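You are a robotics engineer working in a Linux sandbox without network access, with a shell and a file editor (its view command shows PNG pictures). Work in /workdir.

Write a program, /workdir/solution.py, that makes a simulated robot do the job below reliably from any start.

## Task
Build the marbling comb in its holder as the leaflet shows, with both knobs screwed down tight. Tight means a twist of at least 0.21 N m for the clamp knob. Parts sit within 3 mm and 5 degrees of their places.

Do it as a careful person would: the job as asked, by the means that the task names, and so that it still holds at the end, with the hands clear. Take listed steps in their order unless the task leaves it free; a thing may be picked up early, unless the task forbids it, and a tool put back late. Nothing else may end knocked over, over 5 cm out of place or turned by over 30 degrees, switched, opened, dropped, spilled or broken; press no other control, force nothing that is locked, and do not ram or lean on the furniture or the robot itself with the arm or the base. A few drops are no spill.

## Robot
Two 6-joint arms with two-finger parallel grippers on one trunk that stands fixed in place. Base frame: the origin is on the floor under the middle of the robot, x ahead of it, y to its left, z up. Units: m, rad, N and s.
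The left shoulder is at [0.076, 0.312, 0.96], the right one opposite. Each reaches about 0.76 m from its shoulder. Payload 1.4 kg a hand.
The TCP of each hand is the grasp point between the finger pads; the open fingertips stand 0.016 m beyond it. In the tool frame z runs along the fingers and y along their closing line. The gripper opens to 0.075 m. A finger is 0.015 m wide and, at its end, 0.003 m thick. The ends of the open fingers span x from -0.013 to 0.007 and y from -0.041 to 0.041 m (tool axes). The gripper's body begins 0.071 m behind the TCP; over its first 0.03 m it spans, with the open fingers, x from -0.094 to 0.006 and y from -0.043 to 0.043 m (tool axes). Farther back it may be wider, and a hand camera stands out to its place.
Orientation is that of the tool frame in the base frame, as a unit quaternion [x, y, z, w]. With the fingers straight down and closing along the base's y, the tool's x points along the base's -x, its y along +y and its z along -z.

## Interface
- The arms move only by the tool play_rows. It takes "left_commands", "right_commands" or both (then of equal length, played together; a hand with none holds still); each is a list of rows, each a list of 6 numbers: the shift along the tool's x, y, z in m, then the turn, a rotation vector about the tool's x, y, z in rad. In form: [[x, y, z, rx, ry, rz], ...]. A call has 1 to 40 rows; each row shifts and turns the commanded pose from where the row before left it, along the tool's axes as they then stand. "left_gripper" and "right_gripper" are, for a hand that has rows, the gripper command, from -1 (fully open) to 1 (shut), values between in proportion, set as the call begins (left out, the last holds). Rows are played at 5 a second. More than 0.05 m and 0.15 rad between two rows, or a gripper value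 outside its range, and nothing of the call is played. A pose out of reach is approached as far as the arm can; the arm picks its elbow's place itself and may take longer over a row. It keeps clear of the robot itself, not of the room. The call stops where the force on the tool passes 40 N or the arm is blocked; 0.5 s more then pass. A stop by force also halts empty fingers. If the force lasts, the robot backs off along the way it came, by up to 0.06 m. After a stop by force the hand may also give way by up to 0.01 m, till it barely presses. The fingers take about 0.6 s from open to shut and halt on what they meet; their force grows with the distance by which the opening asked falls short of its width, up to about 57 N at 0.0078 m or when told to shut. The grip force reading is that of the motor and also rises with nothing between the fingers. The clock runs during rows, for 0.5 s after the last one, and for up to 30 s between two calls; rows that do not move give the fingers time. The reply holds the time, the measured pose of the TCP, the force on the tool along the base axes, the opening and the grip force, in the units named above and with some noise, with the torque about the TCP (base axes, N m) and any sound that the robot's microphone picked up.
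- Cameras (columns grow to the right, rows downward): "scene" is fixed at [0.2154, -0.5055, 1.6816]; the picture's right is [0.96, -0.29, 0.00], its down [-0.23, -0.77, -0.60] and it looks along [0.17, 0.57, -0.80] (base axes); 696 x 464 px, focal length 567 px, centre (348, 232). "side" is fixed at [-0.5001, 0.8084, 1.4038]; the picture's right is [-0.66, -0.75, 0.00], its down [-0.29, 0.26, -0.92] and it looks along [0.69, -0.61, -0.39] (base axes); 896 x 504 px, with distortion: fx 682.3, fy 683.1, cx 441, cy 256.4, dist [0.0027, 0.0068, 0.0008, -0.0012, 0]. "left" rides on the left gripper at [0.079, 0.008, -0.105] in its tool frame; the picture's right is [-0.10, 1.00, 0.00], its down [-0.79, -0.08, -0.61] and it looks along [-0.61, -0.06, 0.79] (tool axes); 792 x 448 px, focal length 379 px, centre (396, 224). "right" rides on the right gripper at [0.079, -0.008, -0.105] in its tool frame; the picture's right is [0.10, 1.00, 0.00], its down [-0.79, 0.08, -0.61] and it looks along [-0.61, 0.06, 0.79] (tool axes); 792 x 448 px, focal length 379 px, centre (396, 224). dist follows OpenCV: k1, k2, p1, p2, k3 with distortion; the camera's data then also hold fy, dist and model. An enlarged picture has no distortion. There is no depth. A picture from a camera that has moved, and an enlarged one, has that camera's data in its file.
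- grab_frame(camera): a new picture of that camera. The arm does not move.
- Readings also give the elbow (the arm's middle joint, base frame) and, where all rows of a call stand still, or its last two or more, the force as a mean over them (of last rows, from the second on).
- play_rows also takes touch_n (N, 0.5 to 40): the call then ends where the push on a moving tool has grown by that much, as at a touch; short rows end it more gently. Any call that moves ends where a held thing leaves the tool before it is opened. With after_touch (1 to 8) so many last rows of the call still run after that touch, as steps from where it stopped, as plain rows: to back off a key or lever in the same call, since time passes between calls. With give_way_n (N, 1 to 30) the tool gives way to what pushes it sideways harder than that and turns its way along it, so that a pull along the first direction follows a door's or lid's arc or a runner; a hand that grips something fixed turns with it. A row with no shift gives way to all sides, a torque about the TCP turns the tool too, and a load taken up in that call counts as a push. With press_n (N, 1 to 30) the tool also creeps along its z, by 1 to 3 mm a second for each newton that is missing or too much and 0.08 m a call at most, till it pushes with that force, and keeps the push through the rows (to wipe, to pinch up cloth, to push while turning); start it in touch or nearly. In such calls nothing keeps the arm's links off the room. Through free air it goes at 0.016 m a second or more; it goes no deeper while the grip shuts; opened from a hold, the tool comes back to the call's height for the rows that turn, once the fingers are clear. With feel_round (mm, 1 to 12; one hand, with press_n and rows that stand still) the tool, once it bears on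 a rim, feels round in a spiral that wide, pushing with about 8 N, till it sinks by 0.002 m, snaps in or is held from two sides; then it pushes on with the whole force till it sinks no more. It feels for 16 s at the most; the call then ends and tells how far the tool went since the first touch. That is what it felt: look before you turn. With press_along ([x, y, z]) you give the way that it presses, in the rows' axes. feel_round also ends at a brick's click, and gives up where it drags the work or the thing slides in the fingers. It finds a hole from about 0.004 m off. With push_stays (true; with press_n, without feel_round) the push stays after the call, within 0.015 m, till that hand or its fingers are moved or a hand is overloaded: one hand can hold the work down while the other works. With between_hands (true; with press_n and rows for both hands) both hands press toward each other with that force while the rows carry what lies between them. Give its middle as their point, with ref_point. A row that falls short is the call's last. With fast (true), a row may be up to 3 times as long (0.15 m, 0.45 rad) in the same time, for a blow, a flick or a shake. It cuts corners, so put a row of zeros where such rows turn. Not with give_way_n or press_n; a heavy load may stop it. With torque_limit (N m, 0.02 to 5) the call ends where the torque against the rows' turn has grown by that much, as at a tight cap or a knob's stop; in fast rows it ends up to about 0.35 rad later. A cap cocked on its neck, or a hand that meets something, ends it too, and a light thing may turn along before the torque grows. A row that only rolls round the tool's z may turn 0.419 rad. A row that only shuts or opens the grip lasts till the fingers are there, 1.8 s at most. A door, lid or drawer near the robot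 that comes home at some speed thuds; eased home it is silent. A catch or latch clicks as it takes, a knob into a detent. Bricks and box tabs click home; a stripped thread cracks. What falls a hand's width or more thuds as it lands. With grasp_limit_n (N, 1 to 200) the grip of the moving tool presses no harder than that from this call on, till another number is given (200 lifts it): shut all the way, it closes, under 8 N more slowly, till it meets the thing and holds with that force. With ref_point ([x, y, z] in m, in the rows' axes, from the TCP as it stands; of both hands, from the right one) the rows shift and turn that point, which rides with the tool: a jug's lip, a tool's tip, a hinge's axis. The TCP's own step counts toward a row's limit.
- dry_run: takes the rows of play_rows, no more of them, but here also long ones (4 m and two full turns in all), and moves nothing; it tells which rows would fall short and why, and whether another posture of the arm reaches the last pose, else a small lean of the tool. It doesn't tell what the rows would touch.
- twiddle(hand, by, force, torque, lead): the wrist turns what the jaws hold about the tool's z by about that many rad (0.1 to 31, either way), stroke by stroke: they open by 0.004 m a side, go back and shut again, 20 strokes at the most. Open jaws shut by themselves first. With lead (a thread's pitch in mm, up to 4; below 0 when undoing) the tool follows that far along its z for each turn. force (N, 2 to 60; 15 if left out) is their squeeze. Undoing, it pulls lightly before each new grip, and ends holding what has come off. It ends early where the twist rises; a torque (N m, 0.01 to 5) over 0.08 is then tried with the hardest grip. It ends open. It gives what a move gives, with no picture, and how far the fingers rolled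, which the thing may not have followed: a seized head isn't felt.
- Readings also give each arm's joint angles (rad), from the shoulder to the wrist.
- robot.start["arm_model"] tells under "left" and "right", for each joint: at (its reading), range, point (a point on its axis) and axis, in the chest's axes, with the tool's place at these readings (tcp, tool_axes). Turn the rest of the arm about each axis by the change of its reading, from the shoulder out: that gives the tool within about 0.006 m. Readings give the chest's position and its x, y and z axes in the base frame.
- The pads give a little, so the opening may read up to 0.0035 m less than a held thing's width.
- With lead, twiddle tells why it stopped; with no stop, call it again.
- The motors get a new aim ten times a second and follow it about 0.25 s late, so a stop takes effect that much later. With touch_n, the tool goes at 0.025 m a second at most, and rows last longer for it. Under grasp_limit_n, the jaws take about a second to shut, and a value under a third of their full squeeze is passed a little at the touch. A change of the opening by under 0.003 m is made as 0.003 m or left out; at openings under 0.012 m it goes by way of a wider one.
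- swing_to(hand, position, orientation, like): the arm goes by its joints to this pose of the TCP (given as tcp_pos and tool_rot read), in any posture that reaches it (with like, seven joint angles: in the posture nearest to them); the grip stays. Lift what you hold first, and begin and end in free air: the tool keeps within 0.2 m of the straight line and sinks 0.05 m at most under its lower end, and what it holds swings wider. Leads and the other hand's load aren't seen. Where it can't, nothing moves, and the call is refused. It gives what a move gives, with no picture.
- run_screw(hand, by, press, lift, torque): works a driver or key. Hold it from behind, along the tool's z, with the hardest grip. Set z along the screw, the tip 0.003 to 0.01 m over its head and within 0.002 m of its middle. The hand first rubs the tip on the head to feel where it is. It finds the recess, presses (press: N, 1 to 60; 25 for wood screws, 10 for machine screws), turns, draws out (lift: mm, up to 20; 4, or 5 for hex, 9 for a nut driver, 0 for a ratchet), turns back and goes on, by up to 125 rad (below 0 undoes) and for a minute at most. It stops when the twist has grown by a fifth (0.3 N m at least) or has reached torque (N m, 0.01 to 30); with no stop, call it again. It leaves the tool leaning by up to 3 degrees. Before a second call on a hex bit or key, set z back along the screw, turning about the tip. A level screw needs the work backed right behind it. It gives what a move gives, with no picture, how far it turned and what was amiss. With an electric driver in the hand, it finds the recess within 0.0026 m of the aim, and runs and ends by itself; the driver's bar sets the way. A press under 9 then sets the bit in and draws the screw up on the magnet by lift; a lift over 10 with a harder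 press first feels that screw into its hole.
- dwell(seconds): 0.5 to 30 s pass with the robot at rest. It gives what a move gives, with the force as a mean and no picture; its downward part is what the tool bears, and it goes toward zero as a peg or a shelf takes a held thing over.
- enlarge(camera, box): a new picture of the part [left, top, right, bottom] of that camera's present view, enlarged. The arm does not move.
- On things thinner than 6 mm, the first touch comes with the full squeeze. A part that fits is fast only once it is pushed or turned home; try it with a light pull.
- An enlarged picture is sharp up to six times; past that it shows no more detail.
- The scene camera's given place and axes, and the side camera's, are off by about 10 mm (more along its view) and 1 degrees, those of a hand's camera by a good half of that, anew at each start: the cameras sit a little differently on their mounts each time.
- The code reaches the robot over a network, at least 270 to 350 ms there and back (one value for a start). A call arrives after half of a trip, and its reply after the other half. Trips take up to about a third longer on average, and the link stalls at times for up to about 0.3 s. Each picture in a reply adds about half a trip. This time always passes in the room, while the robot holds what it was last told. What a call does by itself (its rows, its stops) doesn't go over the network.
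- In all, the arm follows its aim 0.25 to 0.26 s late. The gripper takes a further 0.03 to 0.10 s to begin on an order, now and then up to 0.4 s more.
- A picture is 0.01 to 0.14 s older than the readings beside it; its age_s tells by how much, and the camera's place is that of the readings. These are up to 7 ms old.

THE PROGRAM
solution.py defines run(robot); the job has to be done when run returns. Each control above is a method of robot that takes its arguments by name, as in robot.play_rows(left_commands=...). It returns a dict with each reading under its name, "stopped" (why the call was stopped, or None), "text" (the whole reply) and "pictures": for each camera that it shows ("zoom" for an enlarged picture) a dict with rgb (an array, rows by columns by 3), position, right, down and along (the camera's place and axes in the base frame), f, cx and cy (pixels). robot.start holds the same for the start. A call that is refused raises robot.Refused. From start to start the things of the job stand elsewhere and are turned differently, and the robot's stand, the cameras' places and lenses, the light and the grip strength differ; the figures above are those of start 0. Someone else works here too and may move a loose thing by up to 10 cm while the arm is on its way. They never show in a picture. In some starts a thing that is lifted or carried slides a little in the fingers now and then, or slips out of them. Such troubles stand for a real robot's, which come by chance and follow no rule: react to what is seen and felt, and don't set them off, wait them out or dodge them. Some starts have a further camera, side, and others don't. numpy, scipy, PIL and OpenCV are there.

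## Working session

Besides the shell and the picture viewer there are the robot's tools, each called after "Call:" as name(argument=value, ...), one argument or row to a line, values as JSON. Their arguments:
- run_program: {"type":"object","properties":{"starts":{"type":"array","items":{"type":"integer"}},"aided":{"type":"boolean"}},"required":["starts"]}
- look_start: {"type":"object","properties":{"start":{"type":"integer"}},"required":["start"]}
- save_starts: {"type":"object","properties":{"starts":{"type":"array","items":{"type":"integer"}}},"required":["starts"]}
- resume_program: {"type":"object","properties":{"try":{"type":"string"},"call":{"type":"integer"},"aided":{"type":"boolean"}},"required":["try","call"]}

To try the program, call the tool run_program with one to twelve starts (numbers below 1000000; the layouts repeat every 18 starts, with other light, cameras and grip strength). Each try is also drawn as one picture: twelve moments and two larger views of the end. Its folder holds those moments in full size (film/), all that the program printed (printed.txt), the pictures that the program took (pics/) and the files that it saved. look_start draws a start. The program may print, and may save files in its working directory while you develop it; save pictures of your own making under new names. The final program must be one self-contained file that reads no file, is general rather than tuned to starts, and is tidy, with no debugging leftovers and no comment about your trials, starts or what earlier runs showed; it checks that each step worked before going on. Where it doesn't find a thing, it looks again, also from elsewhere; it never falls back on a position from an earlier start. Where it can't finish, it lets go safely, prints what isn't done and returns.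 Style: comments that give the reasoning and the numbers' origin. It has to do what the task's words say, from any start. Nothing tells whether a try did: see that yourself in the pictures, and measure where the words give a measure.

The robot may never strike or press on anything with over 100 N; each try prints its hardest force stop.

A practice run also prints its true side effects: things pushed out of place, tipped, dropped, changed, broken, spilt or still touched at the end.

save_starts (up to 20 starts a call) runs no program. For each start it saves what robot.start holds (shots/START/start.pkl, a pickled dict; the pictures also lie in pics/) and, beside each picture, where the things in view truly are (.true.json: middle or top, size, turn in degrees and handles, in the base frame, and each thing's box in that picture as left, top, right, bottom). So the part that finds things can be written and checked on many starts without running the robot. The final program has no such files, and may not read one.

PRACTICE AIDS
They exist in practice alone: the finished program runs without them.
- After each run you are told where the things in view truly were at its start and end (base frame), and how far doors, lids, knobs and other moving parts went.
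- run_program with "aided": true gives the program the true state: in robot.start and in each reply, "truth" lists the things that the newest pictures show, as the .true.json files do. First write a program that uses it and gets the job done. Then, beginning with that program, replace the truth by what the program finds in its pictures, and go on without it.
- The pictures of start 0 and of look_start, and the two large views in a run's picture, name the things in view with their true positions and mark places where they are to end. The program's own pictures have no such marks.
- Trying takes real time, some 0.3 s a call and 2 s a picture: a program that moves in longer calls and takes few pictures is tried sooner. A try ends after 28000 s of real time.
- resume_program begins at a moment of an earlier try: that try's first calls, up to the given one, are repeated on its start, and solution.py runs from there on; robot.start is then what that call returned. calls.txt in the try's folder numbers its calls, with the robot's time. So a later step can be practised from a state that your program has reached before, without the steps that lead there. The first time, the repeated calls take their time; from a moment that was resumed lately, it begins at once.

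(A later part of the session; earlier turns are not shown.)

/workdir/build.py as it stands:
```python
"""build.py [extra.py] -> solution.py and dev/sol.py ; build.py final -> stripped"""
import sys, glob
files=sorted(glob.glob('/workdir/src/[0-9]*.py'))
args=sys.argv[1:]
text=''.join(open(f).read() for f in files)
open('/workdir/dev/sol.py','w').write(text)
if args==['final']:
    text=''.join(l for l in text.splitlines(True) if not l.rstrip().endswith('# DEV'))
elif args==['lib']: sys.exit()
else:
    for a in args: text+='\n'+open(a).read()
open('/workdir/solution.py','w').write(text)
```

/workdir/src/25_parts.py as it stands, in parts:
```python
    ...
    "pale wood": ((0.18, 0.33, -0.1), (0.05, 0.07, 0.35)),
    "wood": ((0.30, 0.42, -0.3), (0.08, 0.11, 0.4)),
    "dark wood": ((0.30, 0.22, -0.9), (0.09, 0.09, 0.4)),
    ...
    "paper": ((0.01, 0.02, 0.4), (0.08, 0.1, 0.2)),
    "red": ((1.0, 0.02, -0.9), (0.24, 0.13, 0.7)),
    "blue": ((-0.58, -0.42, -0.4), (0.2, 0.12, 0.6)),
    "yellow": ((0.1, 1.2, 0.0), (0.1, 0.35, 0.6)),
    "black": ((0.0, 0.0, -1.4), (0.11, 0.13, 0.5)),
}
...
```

```bash
cd /workdir && cat src/30_arm.py
```

```text
# ---------------------------------------------------------------- the arms
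# Link sizes and joint ranges are those of robot.start["arm_model"]. The six angles used here are:
# bearing, lean of the upper arm, bend of the elbow, bend of the wrist, side swing and roll.

UPPER_ARM, FOREARM, WRIST_LINK = 0.264, 0.25224, 0.074
WRIST_TO_TCP = np.array([0.044, 0, 0.1663])
JOINT_LOW = np.array([-2.0, -1.5, 0.46, -1.27, -1.48, -2.02])  # the elbow is kept off its stretched, singular end
JOINT_HIGH = np.array([2.0, 2.0, 2.75, 1.74, 1.48, 2.02])


def arm_base(side):
    return np.array([0.06, 0.3 * SIDE[side], 0.96])


def forward(side, q):
    """The tool's pose at joint angles q."""
    leans = np.cumsum(q[..., 1:4], -1)
    out, up = (trig(leans) @ [UPPER_ARM, FOREARM, WRIST_LINK] for trig in (np.sin, np.cos))
    wrist = arm_base(side) + np.stack([(out + 0.02) * np.cos(q[..., 0]), (out + 0.02) * np.sin(q[..., 0]), up], -1)
    R = about(2, q[..., 0]) @ about(1, leans[..., 2]) @ about(0, -q[..., 4]) @ about(2, q[..., 5])
    return Pose(wrist + R @ WRIST_TO_TCP, R)


def inverse(side, pose):
    """The joint angles for a tool pose; out of reach the elbow's bend comes out negative."""
    wrist = pose.p - pose.R @ WRIST_TO_TCP - arm_base(side)
    R = about(2, -bearing(wrist)) @ pose.R
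    last = np.arctan2(R[..., 0, 2], R[..., 2, 2]) % (2 * np.pi)
    out = norm(wrist[..., :2]) - 0.02 - WRIST_LINK * np.sin(last)
    up = wrist[..., 2] - WRIST_LINK * np.cos(last)
    cosine = (out ** 2 + up ** 2 - UPPER_ARM ** 2 - FOREARM ** 2) / (2 * UPPER_ARM * FOREARM)
    bend = np.arccos(np.clip(cosine, -1, 1))
    lean = np.arctan2(out, up) - np.arctan2(FOREARM * np.sin(bend), UPPER_ARM + FOREARM * np.cos(bend))
    return np.stack([bearing(wrist), lean, bend + np.minimum(1 - cosine, 0), last - lean - bend,
                     np.arcsin(np.clip(R[..., 1, 2], -1, 1)), np.arctan2(R[..., 1, 0], R[..., 1, 1])], -1)


def nominal_mount(side):
    """The hand camera in the tool frame, as the robot gives it."""
    s = SIDE[side]
    axes = np.array([[-0.0975 * s, 0.9952, 0], [-0.7872, -0.0772 * s, -0.6119], [-0.609, -0.0596 * s, 0.791]])
    return Pose([0.0792, 0.0078 * s, -0.1047], turn(turn_vector(axes.T)))


# A finger's outline as its own camera sees it, in mm, with y counted outward from the pad.
FINGER_OUTLINE = np.array([(-41.5, 0.6, -31.4), (-6.2, -0.4, 13.8), (6.2, -0.2, 15.3), (8.0, 1.8, 13.6),
                           (8.3, 6.4, -13.5), (9.1, 21.2, -51.3)])
# Slices through a finger: z, far x, near x and thickness.
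FINGER_SLICES = np.array([(15.5, -6, 5, 2), (12, -8, 8, 2.5), (4, -14, 8, 4), (-14, -27, 8.5, 6.5), (-34, -44, 9, 14),
                          (-52, -68, 9, 21.5), (-68, -94, 9, 30)])
CAMERA_RADIUS, CAMERA_BEHIND = 21, 9  # mm: a ball round the camera, its middle this far behind the lens


def on_finger(points, finger, opening):
    return points * MM * [1, finger, 1] + [0, finger * opening / 2, 0]


def finger_cover(view, mount, opening):
    """The pixels that the hand's own fingers and their rail cover."""
    corners = [[(x, y, z) for x, y in ((far, 0), (near, 0), (near, thick))] for z, far, near, thick in FINGER_SLICES]
    corners.append([(-94, 0, -90), (9, 0, -90), (9, 30, -90)])
    pieces = [on_finger(np.array(a + b), s, opening) for s in (-1, 1) for a, b in zip(corners, corners[1:])]
    pieces.append(grid([8], (-60, 60), (-57, -90)) * MM)
    cover = np.zeros(view.covered.shape, np.uint8)
    for piece in pieces:
        pixels = view.project(view.pose @ mount.inv @ piece).clip(-9000, 9000)
        cv2.fillConvexPoly(cover, cv2.convexHull(pixels.round().astype(np.int32)), 1)
    return cv2.dilate(cover, np.ones((int(view.f / 75),) * 2, np.uint8)) > 0


def hand_distance(points, opening, camera):
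    """No more than the distance of points (tool frame) from the hand, whose sizes are in mm here."""
    x, y, z = np.moveaxis(points / MM, -1, 0)
    y = np.abs(y)
    far, near, thick = (np.interp(-z, -FINGER_SLICES[:, 0], FINGER_SLICES[:, k]) for k in (1, 2, 3))
    out = y - opening / 2 / MM
    parts = [(0.8 * (far - x), x - near, -out, 0.92 * (out - thick), z - 15.5, -71 - z),  # the fingers
             (-94 - x, x - 9, y - 45, z + 68, -101 - z),  # their drive
             (np.hypot(x + 44, y) - 35, z + 101, -260 - z),  # the wrist
             (-x, x - 80, y - 18, z + 100, -140 - z),  # the camera's bracket
             (norm(points - camera) / MM - CAMERA_RADIUS,)]
    return functools.reduce(np.minimum, (functools.reduce(np.maximum, part) for part in parts)) * MM


def hand_corners(opening):
    """The points of the hand, camera aside, that can be its lowest."""
    slices = np.array([(x, y, z) for z, far, near, thick in FINGER_SLICES for x in (far, near) for y in (0, thick)])
    return np.vstack([on_finger(slices, s, opening) for s in (-1, 1)] + [grid((-94, 9), (-45, 45), (-68, -101)) * MM])


class Arm:
    """One arm. Poses are true poses in the base frame: the joints' offsets are put in and taken out here."""

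    def __init__(self, robot, side):
        self.robot, self.side, self.base = robot, side, arm_base(side)
        self.offsets, self.mount, self.white = np.zeros(6), nominal_mount(side), None
        self.load = None  # the thing held, in the tool frame
        self.take(robot.start)
        self.aim = self.read  # the pose last commanded, as the motors would read it

    def take(self, reply):
        self.reply = reply
        self.read = Pose(reply[self.side + "_tcp_pos"], Rotation.from_quat(reply[self.side + "_tool_rot"]).as_matrix())
        self.opening = reply[self.side + "_opening"]
        self.force = np.array(reply.get(self.side + "_mean force", reply[self.side + "_ft_force"]))

    @property
    def pose(self):
        return forward(self.side, inverse(self.side, self.read) + self.offsets)

    def joints(self, pose):
        return inverse(self.side, pose) - self.offsets

    def leeway(self, pose):
        """How far, in rad, the nearest joint stays from its limit at a pose (negative: out of reach)."""
        q = self.joints(pose)
        return np.minimum(q - JOINT_LOW, JOINT_HIGH - q).min(-1)

    def play(self, aims, opening=None, hold=0, **options):
        """Plays one row for each aim; returns why it stopped early, if it did."""
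        aims = list(aims)
        aims += [aims[-1] if aims else self.aim] * hold
        if opening is not None:
            options[self.side + "_gripper"] = float(np.clip(1 - opening / 0.0375, -1, 1))
        for first in range(0, len(aims), 40):
            rows = []
            for aim in aims[first:first + 40]:
                step, self.aim = self.aim.inv @ aim, aim
                rows.append(np.r_[step.p, turn_vector(step.R)].tolist())
            self.take(self.robot.play_rows(**{self.side + "_commands": rows}, **options))
            lag = self.aim.minus(self.read)
            note("play", self.side, self.reply["clock"], len(rows), self.pose.p, (lag[:3] / MM).round(1), (lag[3:] / DEG).round(1), self.force, self.opening, self.reply["stopped"] or "")  # DEV
            if self.reply["stopped"] or norm(lag[:3]) > 0.02:
                self.aim = self.read  # the robot has dropped its old aim
                return self.reply["stopped"] or "fell short"
        return None

    def swing(self, *poses, pace=1.0, **options):
        """Goes through poses on straight lines in joint space, which stay within the joints' ranges."""
        q, aims = inverse(self.side, self.aim), []
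        for pose in poses:
            goal = self.joints(pose)
            fine = forward(self.side, np.linspace(q, goal, 21))
            steps = np.abs(fine[1:].minus(fine[:-1]))
            rows = 20 * max(norm(steps[:, :3]).max() / 0.046, norm(steps[:, 3:]).max() / 0.14) / pace
            aims += list(forward(self.side, np.linspace(q, goal, int(rows) + 2)[1:]))
            q = goal
        return self.play(aims, **options)

    def command(self, pose):
        """What the motors read when the tool is truly at a pose."""
        return forward(self.side, self.joints(pose))

    def line(self, aim, pace=1.0, **options):
        """Moves the aim on a straight line."""
        start, change = self.aim, aim.minus(self.aim)
        rows = int(max(norm(change[:3]) / 0.046, norm(change[3:]) / 0.14) / pace) + 1
        steps = np.linspace(0, 1, rows + 1)[1:, None] * change
        return self.play(start.turned(steps[:, 3:], start.p) + steps[:, :3], **options)

    def foresee(self):
        """A view that only tells where points would show in a picture taken now."""
        return View(self.robot.start["pictures"][self.side], self.pose @ self.mount, self.white)

    def look(self, at=None, width=None):
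        """A picture from the hand's camera; enlarged to `width` metres round the point `at`, if given."""
        if at is None:
            picture = self.robot.grab_frame(camera=self.side)["pictures"][self.side]
        else:
            whole = self.foresee()
            half = np.array([1, 0.565]) * np.clip(whole.f * width / 2 / norm(at - whole.pose.p), 66, 390)
            middle = np.clip(whole.project(at), half, whole.size - half)
            box_ = np.r_[middle - half, middle + half].tolist()
            picture = self.robot.enlarge(camera=self.side, box=box_)["pictures"]["zoom"]
        view = View(picture, white=None if at is None else self.white)
        read = view.pose @ nominal_mount(self.side).inv
        note("look", self.side, (read.minus(self.read)[:3] / MM).round(2), (read.minus(self.read)[3:] / DEG).round(2))  # DEV
        self.read = read  # the arm creeps on for a second after a move, and this reading is the newer one
        view.side, view.angles, view.opening = self.side, inverse(self.side, read), self.opening
        self.place(view)
        keep_view(view, self.mount)  # DEV
        return view

    def place(self, view):
        """Gives a view its camera's pose by the present calibration."""
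        view.pose = forward(self.side, view.angles + self.offsets) @ self.mount
        view.covered = finger_cover(view, self.mount, view.opening)

    def find_mount(self, views):
        """Finds where the camera truly sits from the open fingers' outline, dark against what lies behind."""
        wires = [Wire(on_finger(FINGER_OUTLINE, s, self.opening)[::s], 1.5 * MM) for s in (-1, 1)]
        fingers = Thing(Shape("fingers", wires), Pose())
        for view in views:
            view.pose, view.covered = nominal_mount(self.side), np.zeros_like(view.covered)
        points, tangents = (v[::3] for v in outline(views[0], fingers))
        along = unit(views[0].project(points + 1e-4 * tangents) - views[0].project(points))
        outward = 3 * np.c_[along[:, 1], -along[:, 0]]

        def contrast(shifts):
            pixels = views[0].project(points + shifts[:, None])
            steps = [view.sample("tint", pixels + outward) - view.sample("tint", pixels - outward) for view in views]
            return np.clip(np.array(steps)[..., 2], -0.3, 0.3).mean((0, 2))

        shift, _ = anneal(contrast, [15 * MM] * 3, 1000)
        fit = track(views, fingers.at(Pose(shift)), [5 * MM] * 3 + [0.2 * DEG] * 3, (4, 3, 2))
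        if fit.share > 0.85:
            self.mount = fit.pose.inv @ nominal_mount(self.side)
        for view in views:
            self.place(view)
        note("mount", self.side, fit.share, (self.mount.minus(nominal_mount(self.side)) / [MM, MM, MM, DEG, DEG, DEG]).round(2))  # DEV
        return fit.share > 0.85


class Calibration:
    """The holder's pose and both arms' offsets, fitted to all pictures of the holder so far.

    The motors' readings are degrees off, but by offsets that stay put: with them the tool is known to
    under a millimetre. The unknowns are the holder (x, y, z, yaw) and, for each arm, six joint offsets
    and a small shift and turn of the camera beyond what the fingers' outline tells.
    """

    USUAL = np.r_[0.6, 0, 0.811, 0, np.zeros(24)]
    SPREAD = np.r_[0.045, 0.045, 0.004, 0.04, np.tile([0.03, 0.012, 0.012, 0.05, 0.04, 0.04] + [0.0005] * 3 + [0.006] * 3, 2)]
    NOISE = np.diag([0.6 * MM] * 3 + [0.12 * DEG] * 3) ** 2  # what the joints' play leaves unexplained

    def __init__(self, arms):
        self.arms, self.x, self.covariance = arms, self.USUAL.copy(), np.diag(self.SPREAD ** 2)
        self.mounts, self.sightings = {}, {side: [] for side in arms}
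        self.holder = level(self.x[:3])

    def unknowns(self, side, x):
        own = x[4:16] if side == "left" else x[16:]
        return own[:6], self.mounts[side] @ Pose(own[6:9], turn(own[9:]))

    def add(self, view, fit):
        """Takes in one sighting of the holder, tracked round the camera's place."""
        whiten = np.linalg.cholesky(np.linalg.inv(4 * np.linalg.inv(fit.information) + self.NOISE)).T
        camera, sightings = fit.pose.inv @ view.pose, self.sightings[view.side]
        sightings.append((view.angles, camera.p, camera.R, whiten))
        del sightings[8:-30]  # the first, widely spread ones and the latest
        stacks = {side: [np.array(v) for v in zip(*seen)] for side, seen in self.sightings.items() if seen}

        def residuals(x):
            parts = [(x - self.USUAL) / self.SPREAD]
            for side, (angles, p, R, whiten) in stacks.items():
                offsets, mount = self.unknowns(side, x)
                error = (level(x[:3], x[3]) @ Pose(p, R)).minus(forward(side, angles + offsets) @ mount)
                parts.append((whiten @ error[..., None]).ravel())
            return np.concatenate(parts)

        self.x, self.covariance = gauss_newton(residuals, self.x, 4 if len(sightings) < 6 else 1)
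        self.holder = level(self.x[:3], self.x[3])
        for side in stacks:
            self.arms[side].offsets, self.arms[side].mount = self.unknowns(side, self.x)

    def doubt(self, view):
        """A root of the covariance with which the holder's pose round this view's camera is foreseen."""
        self.mounts.setdefault(view.side, self.arms[view.side].mount)

        def camera(x):
            offsets, mount = self.unknowns(view.side, x)
            seen = self.holder @ level(x[:3], x[3]).inv @ forward(view.side, view.angles + offsets) @ mount
            return seen.minus(view.pose)

        J = jacobian(camera, self.x)
        return np.linalg.cholesky(J @ self.covariance @ J.T + 4 * self.NOISE)

    def sight(self, view, tries=4):
        """Finds the empty holder in a view from an arm that is not yet well known, and learns from it."""
        for _ in range(tries):
            if self.sightings[view.side] and len(outline(view, Thing(HOLDER, self.holder))[0]) < 250:
                break
            fit = locate([view], Thing(HOLDER, self.holder), self.doubt(view), pivot=view.pose.p)
            note("sight", view.side, 0, round(fit.share, 2), fit.count)  # DEV
            if fit.share > 0.86 and fit.count > 250:
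                self.add(view, fit)
                return True
        return False
```

```bash
cd /workdir && cat src/40_bench.py dev/e7.py dev/sv.py dev/t22.py dev/fake.py dev/common.py
```

```text
# ---------------------------------------------------------------- the bench

def spot(side, x, y, z, heading, tilt, roll=0):
    """A tool pose given for the left arm, in m and degrees (heading: toward the middle); mirrored for the right."""
    s = SIDE[side]
    return Pose([x, s * y, z], hand_turn(-s * heading * DEG, tilt * DEG) @ about(2, s * roll * DEG))


def resting(height, lean, count, period=2 * np.pi):
    """Poses over the base frame's origin, at `count` bearings."""
    return [Pose(height * UP, about(2, k * period / count) @ about(1, lean * DEG)) for k in range(count)]


class Bench:
    """What stands on the table, how it is found and how a hand gets past it."""

    def __init__(self, robot):
        self.arms = {side: Arm(robot, side) for side in SIDE}
        self.calibration = Calibration(self.arms)
        self.loose, self.fitted, self.leaflet, self.busy = [], [], None, None

    @property
    def holder(self):
        return Thing(HOLDER, self.calibration.holder)

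    @property
    def table(self):
        return self.holder.pose.p[2] - BAR_HEIGHT

    def leaflet_at(self, x, y):
        return Thing(LEAFLET, self.holder.pose @ Pose([x, y, 3 * MM - BAR_HEIGHT], about(1, LEAFLET_LEAN)))

    def things(self, without=()):
        """All that is known. Until the leaflet is found, it is taken to stand all along the holder's back."""
        leaflets = [self.leaflet] if self.leaflet else [self.leaflet_at(0.04, y) for y in (-0.18, 0.18)]
        return [thing for thing in [self.holder] + leaflets + self.fitted + self.loose if thing not in without]

    # ------------------------------------------------------------ keeping clear

    def clearance(self, arm, poses, opening, without=(), load=None, floor=0.0):
        """For a stack of tool poses: how far the hand, and a load in it, stay from the table and all things."""
        camera = arm.mount @ (-CAMERA_BEHIND * MM * UP)
        lowest = np.minimum((poses @ hand_corners(opening))[..., 2].min(-1), (poses @ camera)[..., 2] - CAMERA_RADIUS * MM)
        gaps, things = lowest - self.table + floor, self.things(without)
        cloud = np.vstack([thing.pose @ thing.shape.skin for thing in things])
        middles = poses @ np.array([0, 0, -0.08])
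        cloud = cloud[np.all((cloud > middles.min(0) - 0.18) & (cloud < middles.max(0) + 0.18), 1)]
        for k in np.flatnonzero(gaps > 0):
            near = cloud[(cloud[:, 2] > lowest[k] - 0.04) & (norm(cloud - middles[k]) < 0.16)]
            gaps[k] = hand_distance(poses[k].inv @ near, opening, camera).min(initial=min(gaps[k], 0.04))
        if load:
            points = poses @ (load.pose @ load.shape.skin[::len(load.shape.skin) // 150 + 1])
            gaps = np.minimum(gaps, points[..., 2].min(-1) - self.table)
            for thing in things:
                gaps = np.minimum(gaps, thing.distance(points).min(-1))
        return gaps

    def route(self, arm, start, goal, opening, without=(), load=None):
        """Poses to swing through from start to goal, raised as far as need be; None if there is no clear way."""
        raising = np.array([0, -1, 0, 1, 0, 0])  # lifts the whole arm and keeps the tool's tilt
        first, last = arm.joints(start), arm.joints(goal)
        for up, down in sorted(grid(*[(0, 0.08, 0.17, 0.3, 0.45)] * 2), key=sum):
            corners = np.array([first, first + up * raising, last + down * raising, last])
            corners[1:3] = corners[1:3].clip(JOINT_LOW, JOINT_HIGH)
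            legs = [np.linspace(a, b, int(np.abs(b - a).max() / 0.035) + 2) for a, b in zip(corners, corners[1:])]
            poses = forward(arm.side, np.vstack(legs) + arm.offsets)
            gaps = self.clearance(arm, poses, opening, without, load)
            # The arm cuts corners by up to a centimetre at speed, but less so near a move's ends.
            near_ends = [gaps[k] - 2 * MM + 0.25 * norm(poses.p - poses.p[k]) for k in (0, -1)]
            if np.all(gaps >= np.minimum(15 * MM, np.minimum(*near_ends))):
                return [forward(arm.side, q + arm.offsets) for q in corners[1:][[up > 0, down > 0, True]]]
        return None

    def go(self, arm, goal, opening=None, without=(), **options):
        """Takes a hand through free air to a pose."""
        if arm.leeway(goal) < 0:
            raise Trouble("a pose is out of reach")
        if self.busy not in (arm, None):  # one hand works at a time; the other waits at its side
            self.park(self.busy)
        self.busy = arm
        way = self.route(arm, arm.pose, goal, max(arm.opening, opening or 0), without, arm.load)
        if way is None:
            raise Trouble("no clear way for the " + arm.side + " hand")
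        stopped = arm.swing(*way, opening=opening, **options)
        if stopped:
            raise Trouble(f"the {arm.side} hand stopped on its way: {stopped}")

    def park(self, arm):
        self.go(arm, spot(arm.side, 0.28, 0.43, 0.98, 10, 12), hold=1)
        self.busy = None

    # ------------------------------------------------------------ looking round

    def vantages(self, arm, points, count=500):
        """Random free poses of a hand, and how well its camera sees each of the points from there (0 to 1)."""
        x, y, z, heading, tilt, roll = RANDOM.uniform([0.22, -0.05, 0.9, -60, -10, -40], [0.66, 0.52, 1.03, 100, 50, 40], (8 * count, 6)).T
        s = SIDE[arm.side]
        poses = Pose(np.c_[x, s * y, z], hand_turn(-s * heading * DEG, tilt * DEG) @ about(2, roll * DEG))
        poses = poses[arm.leeway(poses) > 0.2][:count]
        poses = poses[self.clearance(arm, poses, 0.0, floor=-0.09) > 0.03]  # over whatever may stand unknown
        probe = arm.foresee()
        probe.covered, values = finger_cover(probe, arm.mount, 0.0), []
        for pose in poses:
            probe.pose = pose @ arm.mount
            seen = probe.shows(probe.project(points), 20)
            for thing in (self.holder, self.leaflet or self.leaflet_at(0.15, 0)):
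                seen[seen] = ~thing.hides(probe.pose.p, points[seen], 4 * MM)
            values.append(seen * np.minimum(1, (0.32 / norm(points - probe.pose.p)) ** 2))
        return poses, np.array(values)

    def sweep(self, arm, count, near=None, seen=0.0):
        """Yields views that show the arm's half of the table, or the place `near`, from different sides."""
        points = grid(np.arange(0.3, 0.79, 0.03), SIDE[arm.side] * np.arange(-0.09, 0.49, 0.03), [self.table + 0.01])
        points = points[self.holder.distance(points) > 0.005]
        wanted = np.ones(len(points)) if near is None else np.exp(-(norm(points - near) / 0.15) ** 2)
        poses, values = self.vantages(arm, points)
        wanted = wanted / (values.mean(0) + 0.03) ** 0.5  # nooks that few poses show count the more
        for _ in range(count):
            best = (values * wanted).sum(1).argmax()
            wanted = wanted * np.exp(-values[best])
            values[norm(poses.p - poses.p[best]) < 0.09] *= 0.3
            self.go(arm, poses[best], 0.0, hold=1)
            yield arm.look()

    def survey(self):
        """Calibrates both arms on the holder and returns views of the whole table."""
        views = []
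        for arm in self.arms.values():
            self.park(arm)
        for side, arm in self.arms.items():
            for x in (0.27, 0.32, 0.37):
                if x > 0.27:  # something dark lay behind the fingers
                    self.go(arm, spot(side, x, 0.45, 0.95, -20, 12), hold=1)
                views.append(arm.look())
                arm.white = views[-1].white
                if arm.find_mount(views[-1:]):
                    break
            else:
                raise Trouble(f"the {side} camera does not show its fingers")
            for pose in self.sighting_poses(arm):
                if arm.leeway(pose) > 0.1:
                    self.go(arm, pose, 0.0, hold=1)
                    views.append(arm.look())
                    self.calibration.sight(views[-1])
            if len(self.calibration.sightings[side]) < 3:
                raise Trouble(f"the {side} camera does not find the holder")
            for view in self.sweep(arm, 4):
                views.append(view)
                self.calibration.sight(view, 1)
        for view in views:
            self.arms[view.side].place(view)
        return views

    def sighting_poses(self, arm):
        """Postures that tell the six joints' offsets apart. The first ones are safe with the holder unknown."""
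        yield spot(arm.side, 0.42, 0.10, 1.0, 10, 24)
        yield spot(arm.side, 0.31, 0.10, 0.96, 12, 35, -30)
        if not self.calibration.sightings[arm.side]:
            yield spot(arm.side, 0.36, 0.28, 0.97, 20, 35)
        if self.calibration.sightings[arm.side]:
            x, y, _ = self.holder.pose.p * [1, SIDE[arm.side], 1]
            yield spot(arm.side, x - 0.08, y + 0.12, 0.92, 10, 45)
            yield spot(arm.side, x - 0.12, y + 0.22, 0.92, 62, 33, 35)
            yield spot(arm.side, x - 0.12, y + 0.37, 0.93, 34, 45)

def run(robot):
    _ONLINE[0]=True
    b=Bench(robot); views=b.survey(); cal=b.calibration
    print({h:len(v) for h,v in cal.sightings.items()},len(views))
    dump_views('survey.pkl',views,x=cal.x,arms={h:(a.offsets,a.mount.p,a.mount.R,a.white) for h,a in b.arms.items()})
from common import *
from sol import *
def mkview(rgb,pose,f=379.3,cx=396,cy=224,white=None):
    return View(dict(rgb=rgb,f=f,cx=cx,cy=cy,right=[1,0,0],down=[0,1,0],along=[0,0,1],position=[0,0,0]),pose,white)
def survey(s):
    d=pickle.load(open(glob.glob(f'/workdir/runs/00[89]_start{s}/survey.pkl')[0],'rb')); V=[]
    for r in d['views']:
        v=mkview(r['rgb'],Pose(r['p'],r['R'])); v.covered=np.unpackbits(r['covered']).reshape(448,792)>0; v.side=r['side']; V.append(v)
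    return level(d['x'][:3],d['x'][3]),V
def top(V,z,x0=0.25,x1=0.85,y0=-0.55,y1=0.55,res=0.002):
    xs=np.arange(x1,x0,-res); ys=np.arange(y1,y0,-res); X=grid(xs,ys,[z]); C=[]; W=[]
    for v in V:
        uv=v.project(X); ok=v.shows(uv); c=v.sample('rgb',uv)/v.white*190; d=X-v.pose.p
        C.append(c); W.append(ok*(np.abs(d[:,2])/norm(d))**8/norm(d)**2)
    C=np.array(C); W=np.array(W); W=(W/(W.max(0)+1e-12))**6
    return np.clip((C*W[...,None]).sum(0)/(W.sum(0)[:,None]+1e-9),0,255).astype(np.uint8).reshape(len(xs),len(ys),3)
def dots(v,things,scale=1,others=(),im=None):
    im=cv2.resize(np.clip((v.rgb/255.)**.75*255,0,255).astype(np.uint8),None,fx=scale,fy=scale,interpolation=cv2.INTER_CUBIC) if im is None else im
    for t in things:
        P,T=outline(v,t,others)
        for uv in v.project(t.pose@P): cv2.circle(im,tuple(int(round(x)) for x in ((uv+0.5)*scale-0.5)*8),5,(0,255,0),-1,cv2.LINE_AA,3)
    return im
def crop(v,things,X,w,size=(390,300)):
    k=size[0]/(v.f*w/norm(X-v.pose.p)); c=v.project(X); M=np.array([[k,0,size[0]/2-k*c[0]],[0,k,size[1]/2-k*c[1]]])
    im=cv2.warpAffine(np.clip((v.rgb/255.)**.7*255,0,255).astype(np.uint8),M,size,flags=cv2.INTER_CUBIC)
    for t in things:
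        P,T=outline(v,t)
        for uv in v.project(t.pose@P): cv2.circle(im,tuple(int(round(x)) for x in (M@np.r_[uv,1])*8),6,(0,255,0),-1,cv2.LINE_AA,3)
    return im
def zooms(path):
    d=pickle.load(open(path,'rb')); V=[]
    for r in d['views']:
        v=mkview(r['rgb'],Pose(r['p'],r['R']),r['f'],*(r['c']+.5),white=r['white']); h,w=r['rgb'].shape[:2]; v.covered=np.unpackbits(r['covered'])[:h*w].reshape(h,w)>0; v.side=r['side']; V.append(v)
    return level(d['x'][:3],d['x'][3]),V
def shapefit(views,make,x0,sig,pose,spread,reaches=(10,6,4,3,3),others=(),free=0.0006):
    """make(x)->solids ; joint fit of shape, pose and a small per-view image shift"""
    x=np.array(x0,float); n=len(x); sig=np.array(sig,float); spread=np.array(spread,float); y=np.zeros(6); sh=np.zeros((len(views),2))
    def P(y): return pose.turned(y[3:],pose.p)+y[:3]
    for reach in reaches:
        th=Thing('',make(x),P(y)); rows=[]
        for k,v in enumerate(views):
            eye=th.pose.inv@v.pose.p; sl=max(1,v.f/379/2.5)
            def pts(x): return [np.concatenate(c) for c in zip(*[e for s in make(x) for e in s.edges(eye)])]
            p,t=pts(x); W=th.pose@p; seen=v.shows(v.project(W),3)&~th.hides(v.pose.p,W,-0.3*MM)
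            for o in others: seen&=~o.hides(v.pose.p,W)
            if seen.sum()<10: continue
            c0=v.centre.copy(); v.centre=c0+sh[k]
            nrm,pl,st=find_edges(v,W[seen],t[seen]@th.pose.R.T,reach*sl); f0=(v.project(W[seen])*nrm).sum(1); J=np.zeros((seen.sum(),n+6+2*len(views)))
            for i in range(n):
                for e in (1e-4,-1e-4):
                    q=pts(x+e*np.eye(n)[i])[0]
                    if len(q)==len(p): J[:,i]=((v.project(th.pose@q[seen])*nrm).sum(1)-f0)/e; break
            for i in range(6): J[:,n+i]=((v.project(P(y+1e-6*np.eye(6)[i])@p[seen])*nrm).sum(1)-f0)/1e-6
            J[:,n+6+2*k:n+8+2*k]=nrm; v.centre=c0
            rows.append((J/sl,(pl-f0[:,None])/sl,st))
        J,G,S=map(np.concatenate,zip(*rows)); d=np.zeros(J.shape[1])
        s=np.r_[sig,spread,np.repeat([free*v.f/norm(v.pose.p-pose.p) for v in views],2)]; cur=np.r_[x-x0,y,sh.ravel()]
        for it in range(1,8):
            w_=max(.8,reach*.6**it); g=G-(J@d)[:,None]; W=np.minimum(S/12,1)/(1+(g/w_)**2)**2; pk=np.arange(len(g)),W.argmax(1)
            A=J.T*W[pk]/w_**2; d+=np.linalg.solve(A@J+np.diag(s**-2.),A@g[pk]-(cur+d)/s**2)
        x+=d[:n]; y+=d[n:n+6]; sh+=d[n+6:].reshape(-1,2)
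    print('share',round(np.mean((np.abs(g[pk])<1.2)&(S[pk]>0)),2),'x',x.round(2),'p',P(y).p,'rot',(turn_vector(P(y).R)/DEG).round(1))
    return Thing('',make(x),P(y)),sh
def replay(run):
    """all hand views of a run, as recorded (pose by the calibration of that moment)"""
    recs=pickle.load(open(run+'/views.pkl','rb')); fs=[f for f in sorted(glob.glob(run+'/pics/*.png'),key=lambda f:int(f.split('/')[-1].split('_')[0])) if not f.split('/')[-1].startswith('000') and 'scene' not in f and 'side' not in f]
    assert len(fs)>=len(recs),(len(fs),len(recs))
    class L:
        def __len__(s): return len(recs)
        def __getitem__(s,i):
            r=recs[i]; v=View(load_pic(fs[i]),Pose(r['p'],r['R']),r['white']); v.side,v.angles,v.opening=r['side'],r['angles'],r['opening']
            v.mount=Pose(*r['mount']) if 'mount' in r else nominal_mount(v.side)
            v.covered=finger_cover(v,v.mount,v.opening); return v
    return L()
class _R: start=load_start(0)
def bench(layout):
    """a Bench as after the survey of that layout, and its views"""
    path=sorted(glob.glob(f'/workdir/runs/01[1-3]_start{layout+18}/survey.pkl'))[-1]; H,V=zooms(path); d=pickle.load(open(path,'rb'))
    b=Bench(_R); b.calibration.holder=H
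    for h,(o,p,R,w) in d['arms'].items(): a=b.arms[h]; a.offsets,a.mount,a.white=o,Pose(p,R),w
    b.x=d['x']; return b,V
LAYOUTS=[k for k in range(18) if glob.glob(f'/workdir/runs/01[1-3]_start{k+18}/survey.pkl')]
from sv import *
import sys,time
X=[]; C={}
for s in LAYOUTS:
    b,V=bench(s); H=b.holder.pose; T=b.table; t0=time.time(); X+=[b.x[10:16],b.x[22:28]]
    fits=[locate(V,b.leaflet_at(.11,0),[.022,.06,.0005,.001,.001,.08],[b.holder]) for _ in range(2)]
    out=f'{s} '+' '.join(f'{f.share:.2f} {((H.inv@f.pose).p[:2]/MM).round()}' for f in fits)
    leaf=Thing(LEAFLET,max(fits,key=lambda f:f.count).pose)
    sc=Scan(V,[H@HOLDER.solids[k].skin() for k in (0,-1,-2)]+[leaf.pose@LEAFLET.skin]); taken=[]
    for sh,r,n in ((THICK,resting(T+.0595,0,1),6),(THIN,resting(T+.0595,0,1),7),(PEG,resting(T+.0075,82,24),2),(KNOB,resting(T+.012,0,1),2),(CORK,resting(T+.019,0,90,np.pi),2),(BLOCK,resting(T+.026,0,45,np.pi),2)):
        f=[x for x,_ in zip(sc.search(sh,r,.08 if len(sh.skin)<500 else .3,taken),range(n+1))]
        if sh is CORK: taken=[t for _,t in f[:2]]
        out+=f' | {sh.name[:5]} '+' '.join('%.2f'%x[0] for x in f[n-2:])
        for sc_,t in f[:n]:
            for v in V:
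                for c,p in sh.patches:
                    uv=v.project(t.pose@p)
                    if 'not' not in c and v.shows(uv).all() and not b.holder.hides(v.pose.p,t.pose@p).any(): C.setdefault((sh.name,c),[]).append(np.median(v.sample('tint',uv),0))
    print(out,round(time.time()-t0,1))
for k,v in C.items(): print(k,*np.percentile(v,[15,50,85],axis=0).T.round(2))
X=np.array(X)/[MM,MM,MM,DEG,DEG,DEG]; print(X.mean(0).round(2),X.std(0).round(2))
"""a kinematic stand-in for the robot, to catch errors before a real try"""
from sv import *
class Fake:
    Refused=RuntimeError
    def __init__(s,start=0):
        s.start=load_start(start); s.r=dict(s.start); s.r['stopped']=None; s.T={h:Pose(s.r[h+'_tcp_pos'],Rotation.from_quat(s.r[h+'_tool_rot']).as_matrix()) for h in SIDE}; s.log=[]
    def play_rows(s,**k):
        for h in SIDE:
            for row in k.get(h+'_commands',()):
                assert norm(np.array(row[:3]))<=.05*(3 if k.get('fast') else 1) and norm(np.array(row[3:]))<=.15*(3 if k.get('fast') else 1),row
                s.T[h]=s.T[h]@Pose(row[:3],turn(row[3:])); s.r['clock']+=.2
            if h+'_gripper' in k: s.r[h+'_opening']=(1-k[h+'_gripper'])*.0375
            s.r[h+'_tcp_pos']=s.T[h].p; s.r[h+'_tool_rot']=Rotation.from_matrix(s.T[h].R.copy()).as_quat()
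        s.r['clock']+=.85; return dict(s.r)
    def grab_frame(s,camera):
        C=s.T[camera]@nominal_mount(camera); p=dict(s.start['pictures'][camera]); p.update(position=C.p,right=C.R[:,0],down=C.R[:,1],along=C.R[:,2]); s.log.append((camera,s.T[camera])); return dict(pictures={camera:p})
import numpy as np, pickle, json, glob, cv2
from PIL import Image
from scipy.spatial.transform import Rotation as Rot
np.set_printoptions(precision=4, suppress=True, linewidth=170)
def load_start(s): return pickle.load(open(f'/workdir/shots/{s}/start.pkl','rb'))
def truth(s):
    T={}
    for f in glob.glob(f'/workdir/shots/{s}/pics/*.true.json'):
        for t in json.load(open(f))['things']:
            T[(t['name'],tuple(t['centre']))]=t
    return list(T.values())
def load_pic(path):
    path=path.replace('.png','')
    d=json.load(open(path+'.json'))
    for k in ('position','right','down','along'): d[k]=np.array(d[k])
    d['rgb']=np.array(Image.open(path+'.png').convert('RGB'))
    return d
def proj(p,X):
    X=np.asarray(X,float)-p['position']
    z=X@p['along']
    return np.stack([p['cx']+p['f']*(X@p['right'])/z,p['cy']+p.get('fy',p['f'])*(X@p['down'])/z],-1)
def rect(p,z,x0=0.25,x1=0.85,y0=-0.55,y1=0.55,res=0.002):
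    xs=np.arange(x1,x0,-res); ys=np.arange(y1,y0,-res)
    X=np.stack(np.broadcast_arrays(xs[:,None],ys[None,:],z),-1)
    uv=proj(p,X).astype(np.float32)
    return cv2.remap(p['rgb'],uv[...,0]-0.5,uv[...,1]-0.5,cv2.INTER_LINEAR)
def montage(ims,n,path):
    h=max(i.shape[0] for i in ims); w=max(i.shape[1] for i in ims)
    W=np.zeros((h*((len(ims)+n-1)//n),w*n,3),np.uint8)
    for j,i in enumerate(ims):
        if i.ndim==2: i=np.dstack([i]*3)
        W[(j//n)*h:(j//n)*h+i.shape[0],(j%n)*w:(j%n)*w+i.shape[1]]=i
    Image.fromarray(W).save(path)
```

View /workdir/start0/pics/000_scene.png

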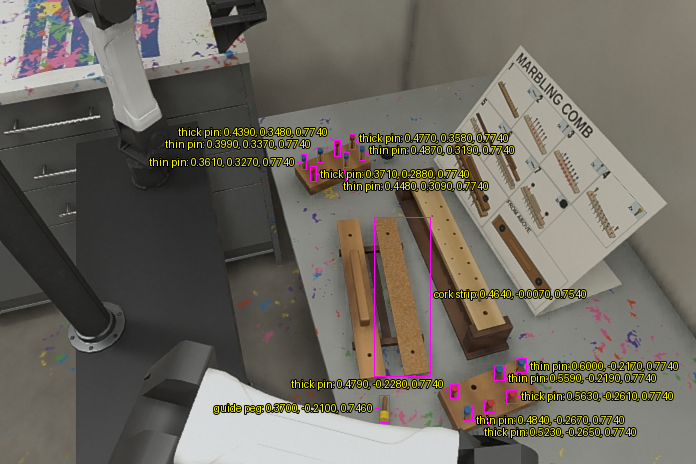

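```bash
cd /workdir && python - <<'E'
import re
p='src/25_parts.py'; s=open(p).read()
s=s.replace('"wood": ((0.30, 0.42, -0.3), (0.08, 0.11, 0.4))','"wood": ((0.28, 0.38, -0.25), (0.08, 0.11, 0.4))')
s=s.replace('"red": ((1.0, 0.02, -0.9)','"red": ((0.96, 0.02, -0.88)')
s=s.replace('"blue": ((-0.58, -0.42, -0.4), (0.2, 0.12, 0.6))','"blue": ((-0.47, -0.39, -0.45), (0.18, 0.12, 0.5))')
s=s.replace('"yellow": ((0.1, 1.2, 0.0), (0.1, 0.35, 0.6))','"yellow": ((0.11, 1.05, -0.05), (0.09, 0.33, 0.5))')
s=s.replace('"black": ((0.0, 0.0, -1.4), (0.11, 0.13, 0.5))','"black": ((0.0, -0.02, -1.2), (0.1, 0.12, 0.45))')
open(p,'w').write(s)
E
python build.py dev/e7.py && cd dev && timeout 560 python t22.py
```

```text
0 0.78 [93. 54.] 0.78 [93. 54.] | thick 0.65 0.60 | thin  0.59 0.59 | guide 0.34 0.23 0.21 | knob 0.73 0.69 0.50 | cork  0.76 0.74 0.33 | pin b 0.66 0.64 0.38 24.6
1 0.71 [144.  64.] 0.67 [145.  65.] | thick 0.57 0.56 | thin  0.60 0.56 0.12 | guide 0.28 0.27 0.16 | knob 0.74 0.74 0.46 | cork  0.75 0.65 0.33 | pin b 0.66 0.56 0.40 24.0
2 0.69 [ 65. 110.] 0.69 [ 65. 110.] | thick 0.59 0.56 0.18 | thin  0.56 0.53 0.42 | guide 0.25 0.23 | knob 0.68 0.61 0.44 | cork  0.65 0.58 0.32 | pin b 0.63 0.62 0.36 23.8
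3 0.76 [103. -64.] 0.76 [103. -64.] | thick 0.56 0.55 | thin  0.52 0.52 | guide 0.37 0.35 0.09 | knob 0.68 0.68 0.46 | cork  0.70 0.70 0.31 | pin b 0.58 0.58 0.38 24.4
4 0.72 [129.  21.] 0.72 [129.  21.] | thick 0.52 0.51 0.18 | thin  0.51 0.50 0.26 | guide 0.39 0.33 0.09 | knob 0.80 0.73 0.40 | cork  0.62 0.43 0.33 | pin b 0.66 0.54 0.47 23.6
5 0.76 [68. 20.] 0.69 [70. 20.] | thick 0.56 0.51 | thin  0.56 0.56 0.32 | guide 0.32 0.16 0.11 | knob 0.75 0.74 0.43 | cork  0.75 0.65 0.31 | pin b 0.61 0.58 0.36 23.3
6 0.73 [111.  -1.] 0.73 [111.  -1.] | thick 0.56 0.54 0.11 | thin  0.51 0.50 0.34 | guide 0.30 0.19 0.15 | knob 0.70 0.51 0.46 | cork  0.73 0.63 0.31 | pin b 0.70 0.62 0.46 23.1
7 0.79 [ 59. -17.] 0.79 [ 59. -17.] | thick 0.58 0.57 | thin  0.50 0.48 | guide 0.36 0.32 | knob 0.76 0.74 0.54 | cork  0.76 0.68 0.35 | pin b 0.55 0.53 0.40 21.1
8 0.69 [144.  21.] 0.69 [144.  21.] | thick 0.67 0.64 | thin  0.61 0.61 | guide 0.20 0.14 0.13 | knob 0.83 0.79 0.44 | cork  0.73 0.67 0.34 | pin b 0.66 0.61 0.41 22.0
9 0.70 [77. 17.] 0.70 [77. 17.] | thick 0.58 0.57 | thin  0.53 0.51 0.12 | guide 0.26 0.23 | knob 0.76 0.61 0.45 | cork  0.68 0.65 0.35 | pin b 0.65 0.64 0.42 23.6
10 0.76 [130. -33.] 0.76 [130. -33.] | thick 0.62 0.62 | thin  0.65 0.63 0.10 | guide 0.26 0.15 | knob 0.77 0.77 0.41 | cork  0.79 0.66 0.33 | pin b 0.63 0.63 0.42 21.1
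11 0.60 [149. -15.] 0.60 [149. -15.] | thick 0.62 0.61 0.18 | thin  0.59 0.59 0.34 | guide 0.41 0.24 0.14 | knob 0.71 0.64 0.44 | cork  0.67 0.64 0.32 | pin b 0.66 0.63 0.39 20.0
13 0.74 [153. -33.] 0.74 [154. -33.] | thick 0.66 0.64 | thin  0.65 0.62 0.27 | guide 0.41 0.20 | knob 0.67 0.52 0.47 | cork  0.80 0.73 0.33 | pin b 0.70 0.68 0.41 20.9
14 0.74 [112.   0.] 0.74 [112.   0.] | thick 0.61 0.59 0.20 | thin  0.68 0.66 0.24 | guide 0.22 0.22 0.13 | knob 0.81 0.55 0.42 | cork  0.73 0.70 0.35 | pin b 0.70 0.62 0.40 22.7
15 0.70 [46. 31.] 0.70 [46. 31.] | thick 0.64 0.62 | thin  0.63 0.58 0.24 | guide 0.34 0.24 | knob 0.77 0.75 0.40 | cork  0.59 0.54 0.35 | pin b 0.55 0.50 0.40 23.2
16 0.77 [146. -17.] 0.77 [146. -17.] | thick 0.64 0.63 | thin  0.59 0.53 0.12 | guide 0.46 0.31 0.10 | knob 0.68 0.59 0.44 | cork  0.73 0.68 0.36 | pin b 0.65 0.58 0.39 21.2
17 0.72 [ 64. -90.] 0.72 [ 64. -90.] | thick 0.55 0.55 | thin  0.51 0.49 0.38 | guide 0.46 0.20 | knob 0.76 0.67 0.50 | cork  0.73 0.68 0.34 | pin b 0.60 0.59 0.38 22.8
('thick pin', 'red') [0.53 0.95 1.05] [-0.01  0.01  0.04] [-1.08 -0.86 -0.54]
('thin pin', 'blue') [-0.46 -0.39 -0.19] [-0.39 -0.36 -0.24] [-0.64 -0.45 -0.24]
('guide peg', 'yellow') [0.08 0.12 0.15] [0.47 0.9  1.1 ] [-0.29 -0.09  0.08]
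('guide peg', 'wood') [0.16 0.25 0.29] [0.18 0.33 0.4 ] [-0.57 -0.28 -0.09]
('knob', 'black') [-0.01  0.01  0.02] [-0.05 -0.03 -0.01] [-1.1  -1.01 -0.76]
('cork strip', 'wood') [0.23 0.26 0.28] [0.29 0.35 0.38] [-0.26 -0.16 -0.03]
('pin block', 'wood') [0.24 0.28 0.3 ] [0.31 0.36 0.39] [-0.36 -0.27 -0.14]
[-0.02  0.06 -0.09 -0.22 -0.05 -0.02] [0.2  0.15 0.19 0.13 0.18 0.19]
```

Call:
run_program(
  starts=[30],
)

```text
start 30: the program ran to its end; ended at 78 s after 41 calls; force stops 0; side effects: none; picture: runs/013_start30/film.png
truly, at the start (base frame, m): thin pin middle [0.487, 0.236, 0.774], turned 99.0 degrees; thick pin middle [0.493, 0.197, 0.774], turned 99.0 degrees; thin pin middle [0.527, 0.242, 0.774], turned 99.0 degrees; guide peg middle [0.544, 0.312, 0.746], turned 51.0 degrees; thick pin middle [0.567, 0.249, 0.774], turned 99.0 degrees; thin pin middle [0.572, 0.209, 0.774], turned 99.0 degrees; thick pin middle [0.606, 0.254, 0.774], turned 99.0 degrees; thin pin middle [0.612, 0.214, 0.774], turned 99.0 degrees; thick pin middle [0.448, -0.321, 0.774], turned 94.0 degrees; thin pin middle [0.452, -0.36, 0.774], turned 94.0 degrees; guide peg middle [0.421, -0.118, 0.746], turned 2.0 degrees; thick pin middle [0.491, -0.36, 0.774], turned 94.0 degrees; thin pin middle [0.529, -0.315, 0.774], turned 94.0 degrees; thick pin middle [0.531, -0.357, 0.774], turned 94.0 degrees; thin pin middle [0.57, -0.314, 0.774], turned 94.0 degrees; cork strip middle [0.563, -0.112, 0.754], turned -93.0 degrees
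truly, at the end (base frame, m): thin pin middle [0.487, 0.236, 0.774], turned 99.0 degrees; thick pin middle [0.493, 0.197, 0.774], turned 99.0 degrees; thin pin middle [0.527, 0.242, 0.774], turned 99.0 degrees; guide peg middle [0.544, 0.312, 0.746], turned 51.0 degrees; thick pin middle [0.567, 0.249, 0.774], turned 99.0 degrees; thin pin middle [0.572, 0.209, 0.774], turned 99.0 degrees; thick pin middle [0.606, 0.254, 0.774], turned 99.0 degrees; thin pin middle [0.612, 0.214, 0.774], turned 99.0 degrees; thick pin middle [0.448, -0.321, 0.774], turned 94.0 degrees; thin pin middle [0.452, -0.36, 0.774], turned 94.0 degrees; guide peg middle [0.421, -0.118, 0.746], turned 2.0 degrees; thick pin middle [0.491, -0.36, 0.774], turned 94.0 degrees; thin pin middle [0.529, -0.315, 0.774], turned 94.0 degrees; thick pin middle [0.531, -0.357, 0.774], turned 94.0 degrees; thin pin middle [0.57, -0.314, 0.774], turned 94.0 degrees; cork strip middle [0.563, -0.112, 0.754], turned -93.0 degrees
{'left': 8, 'right': 6} 20
```

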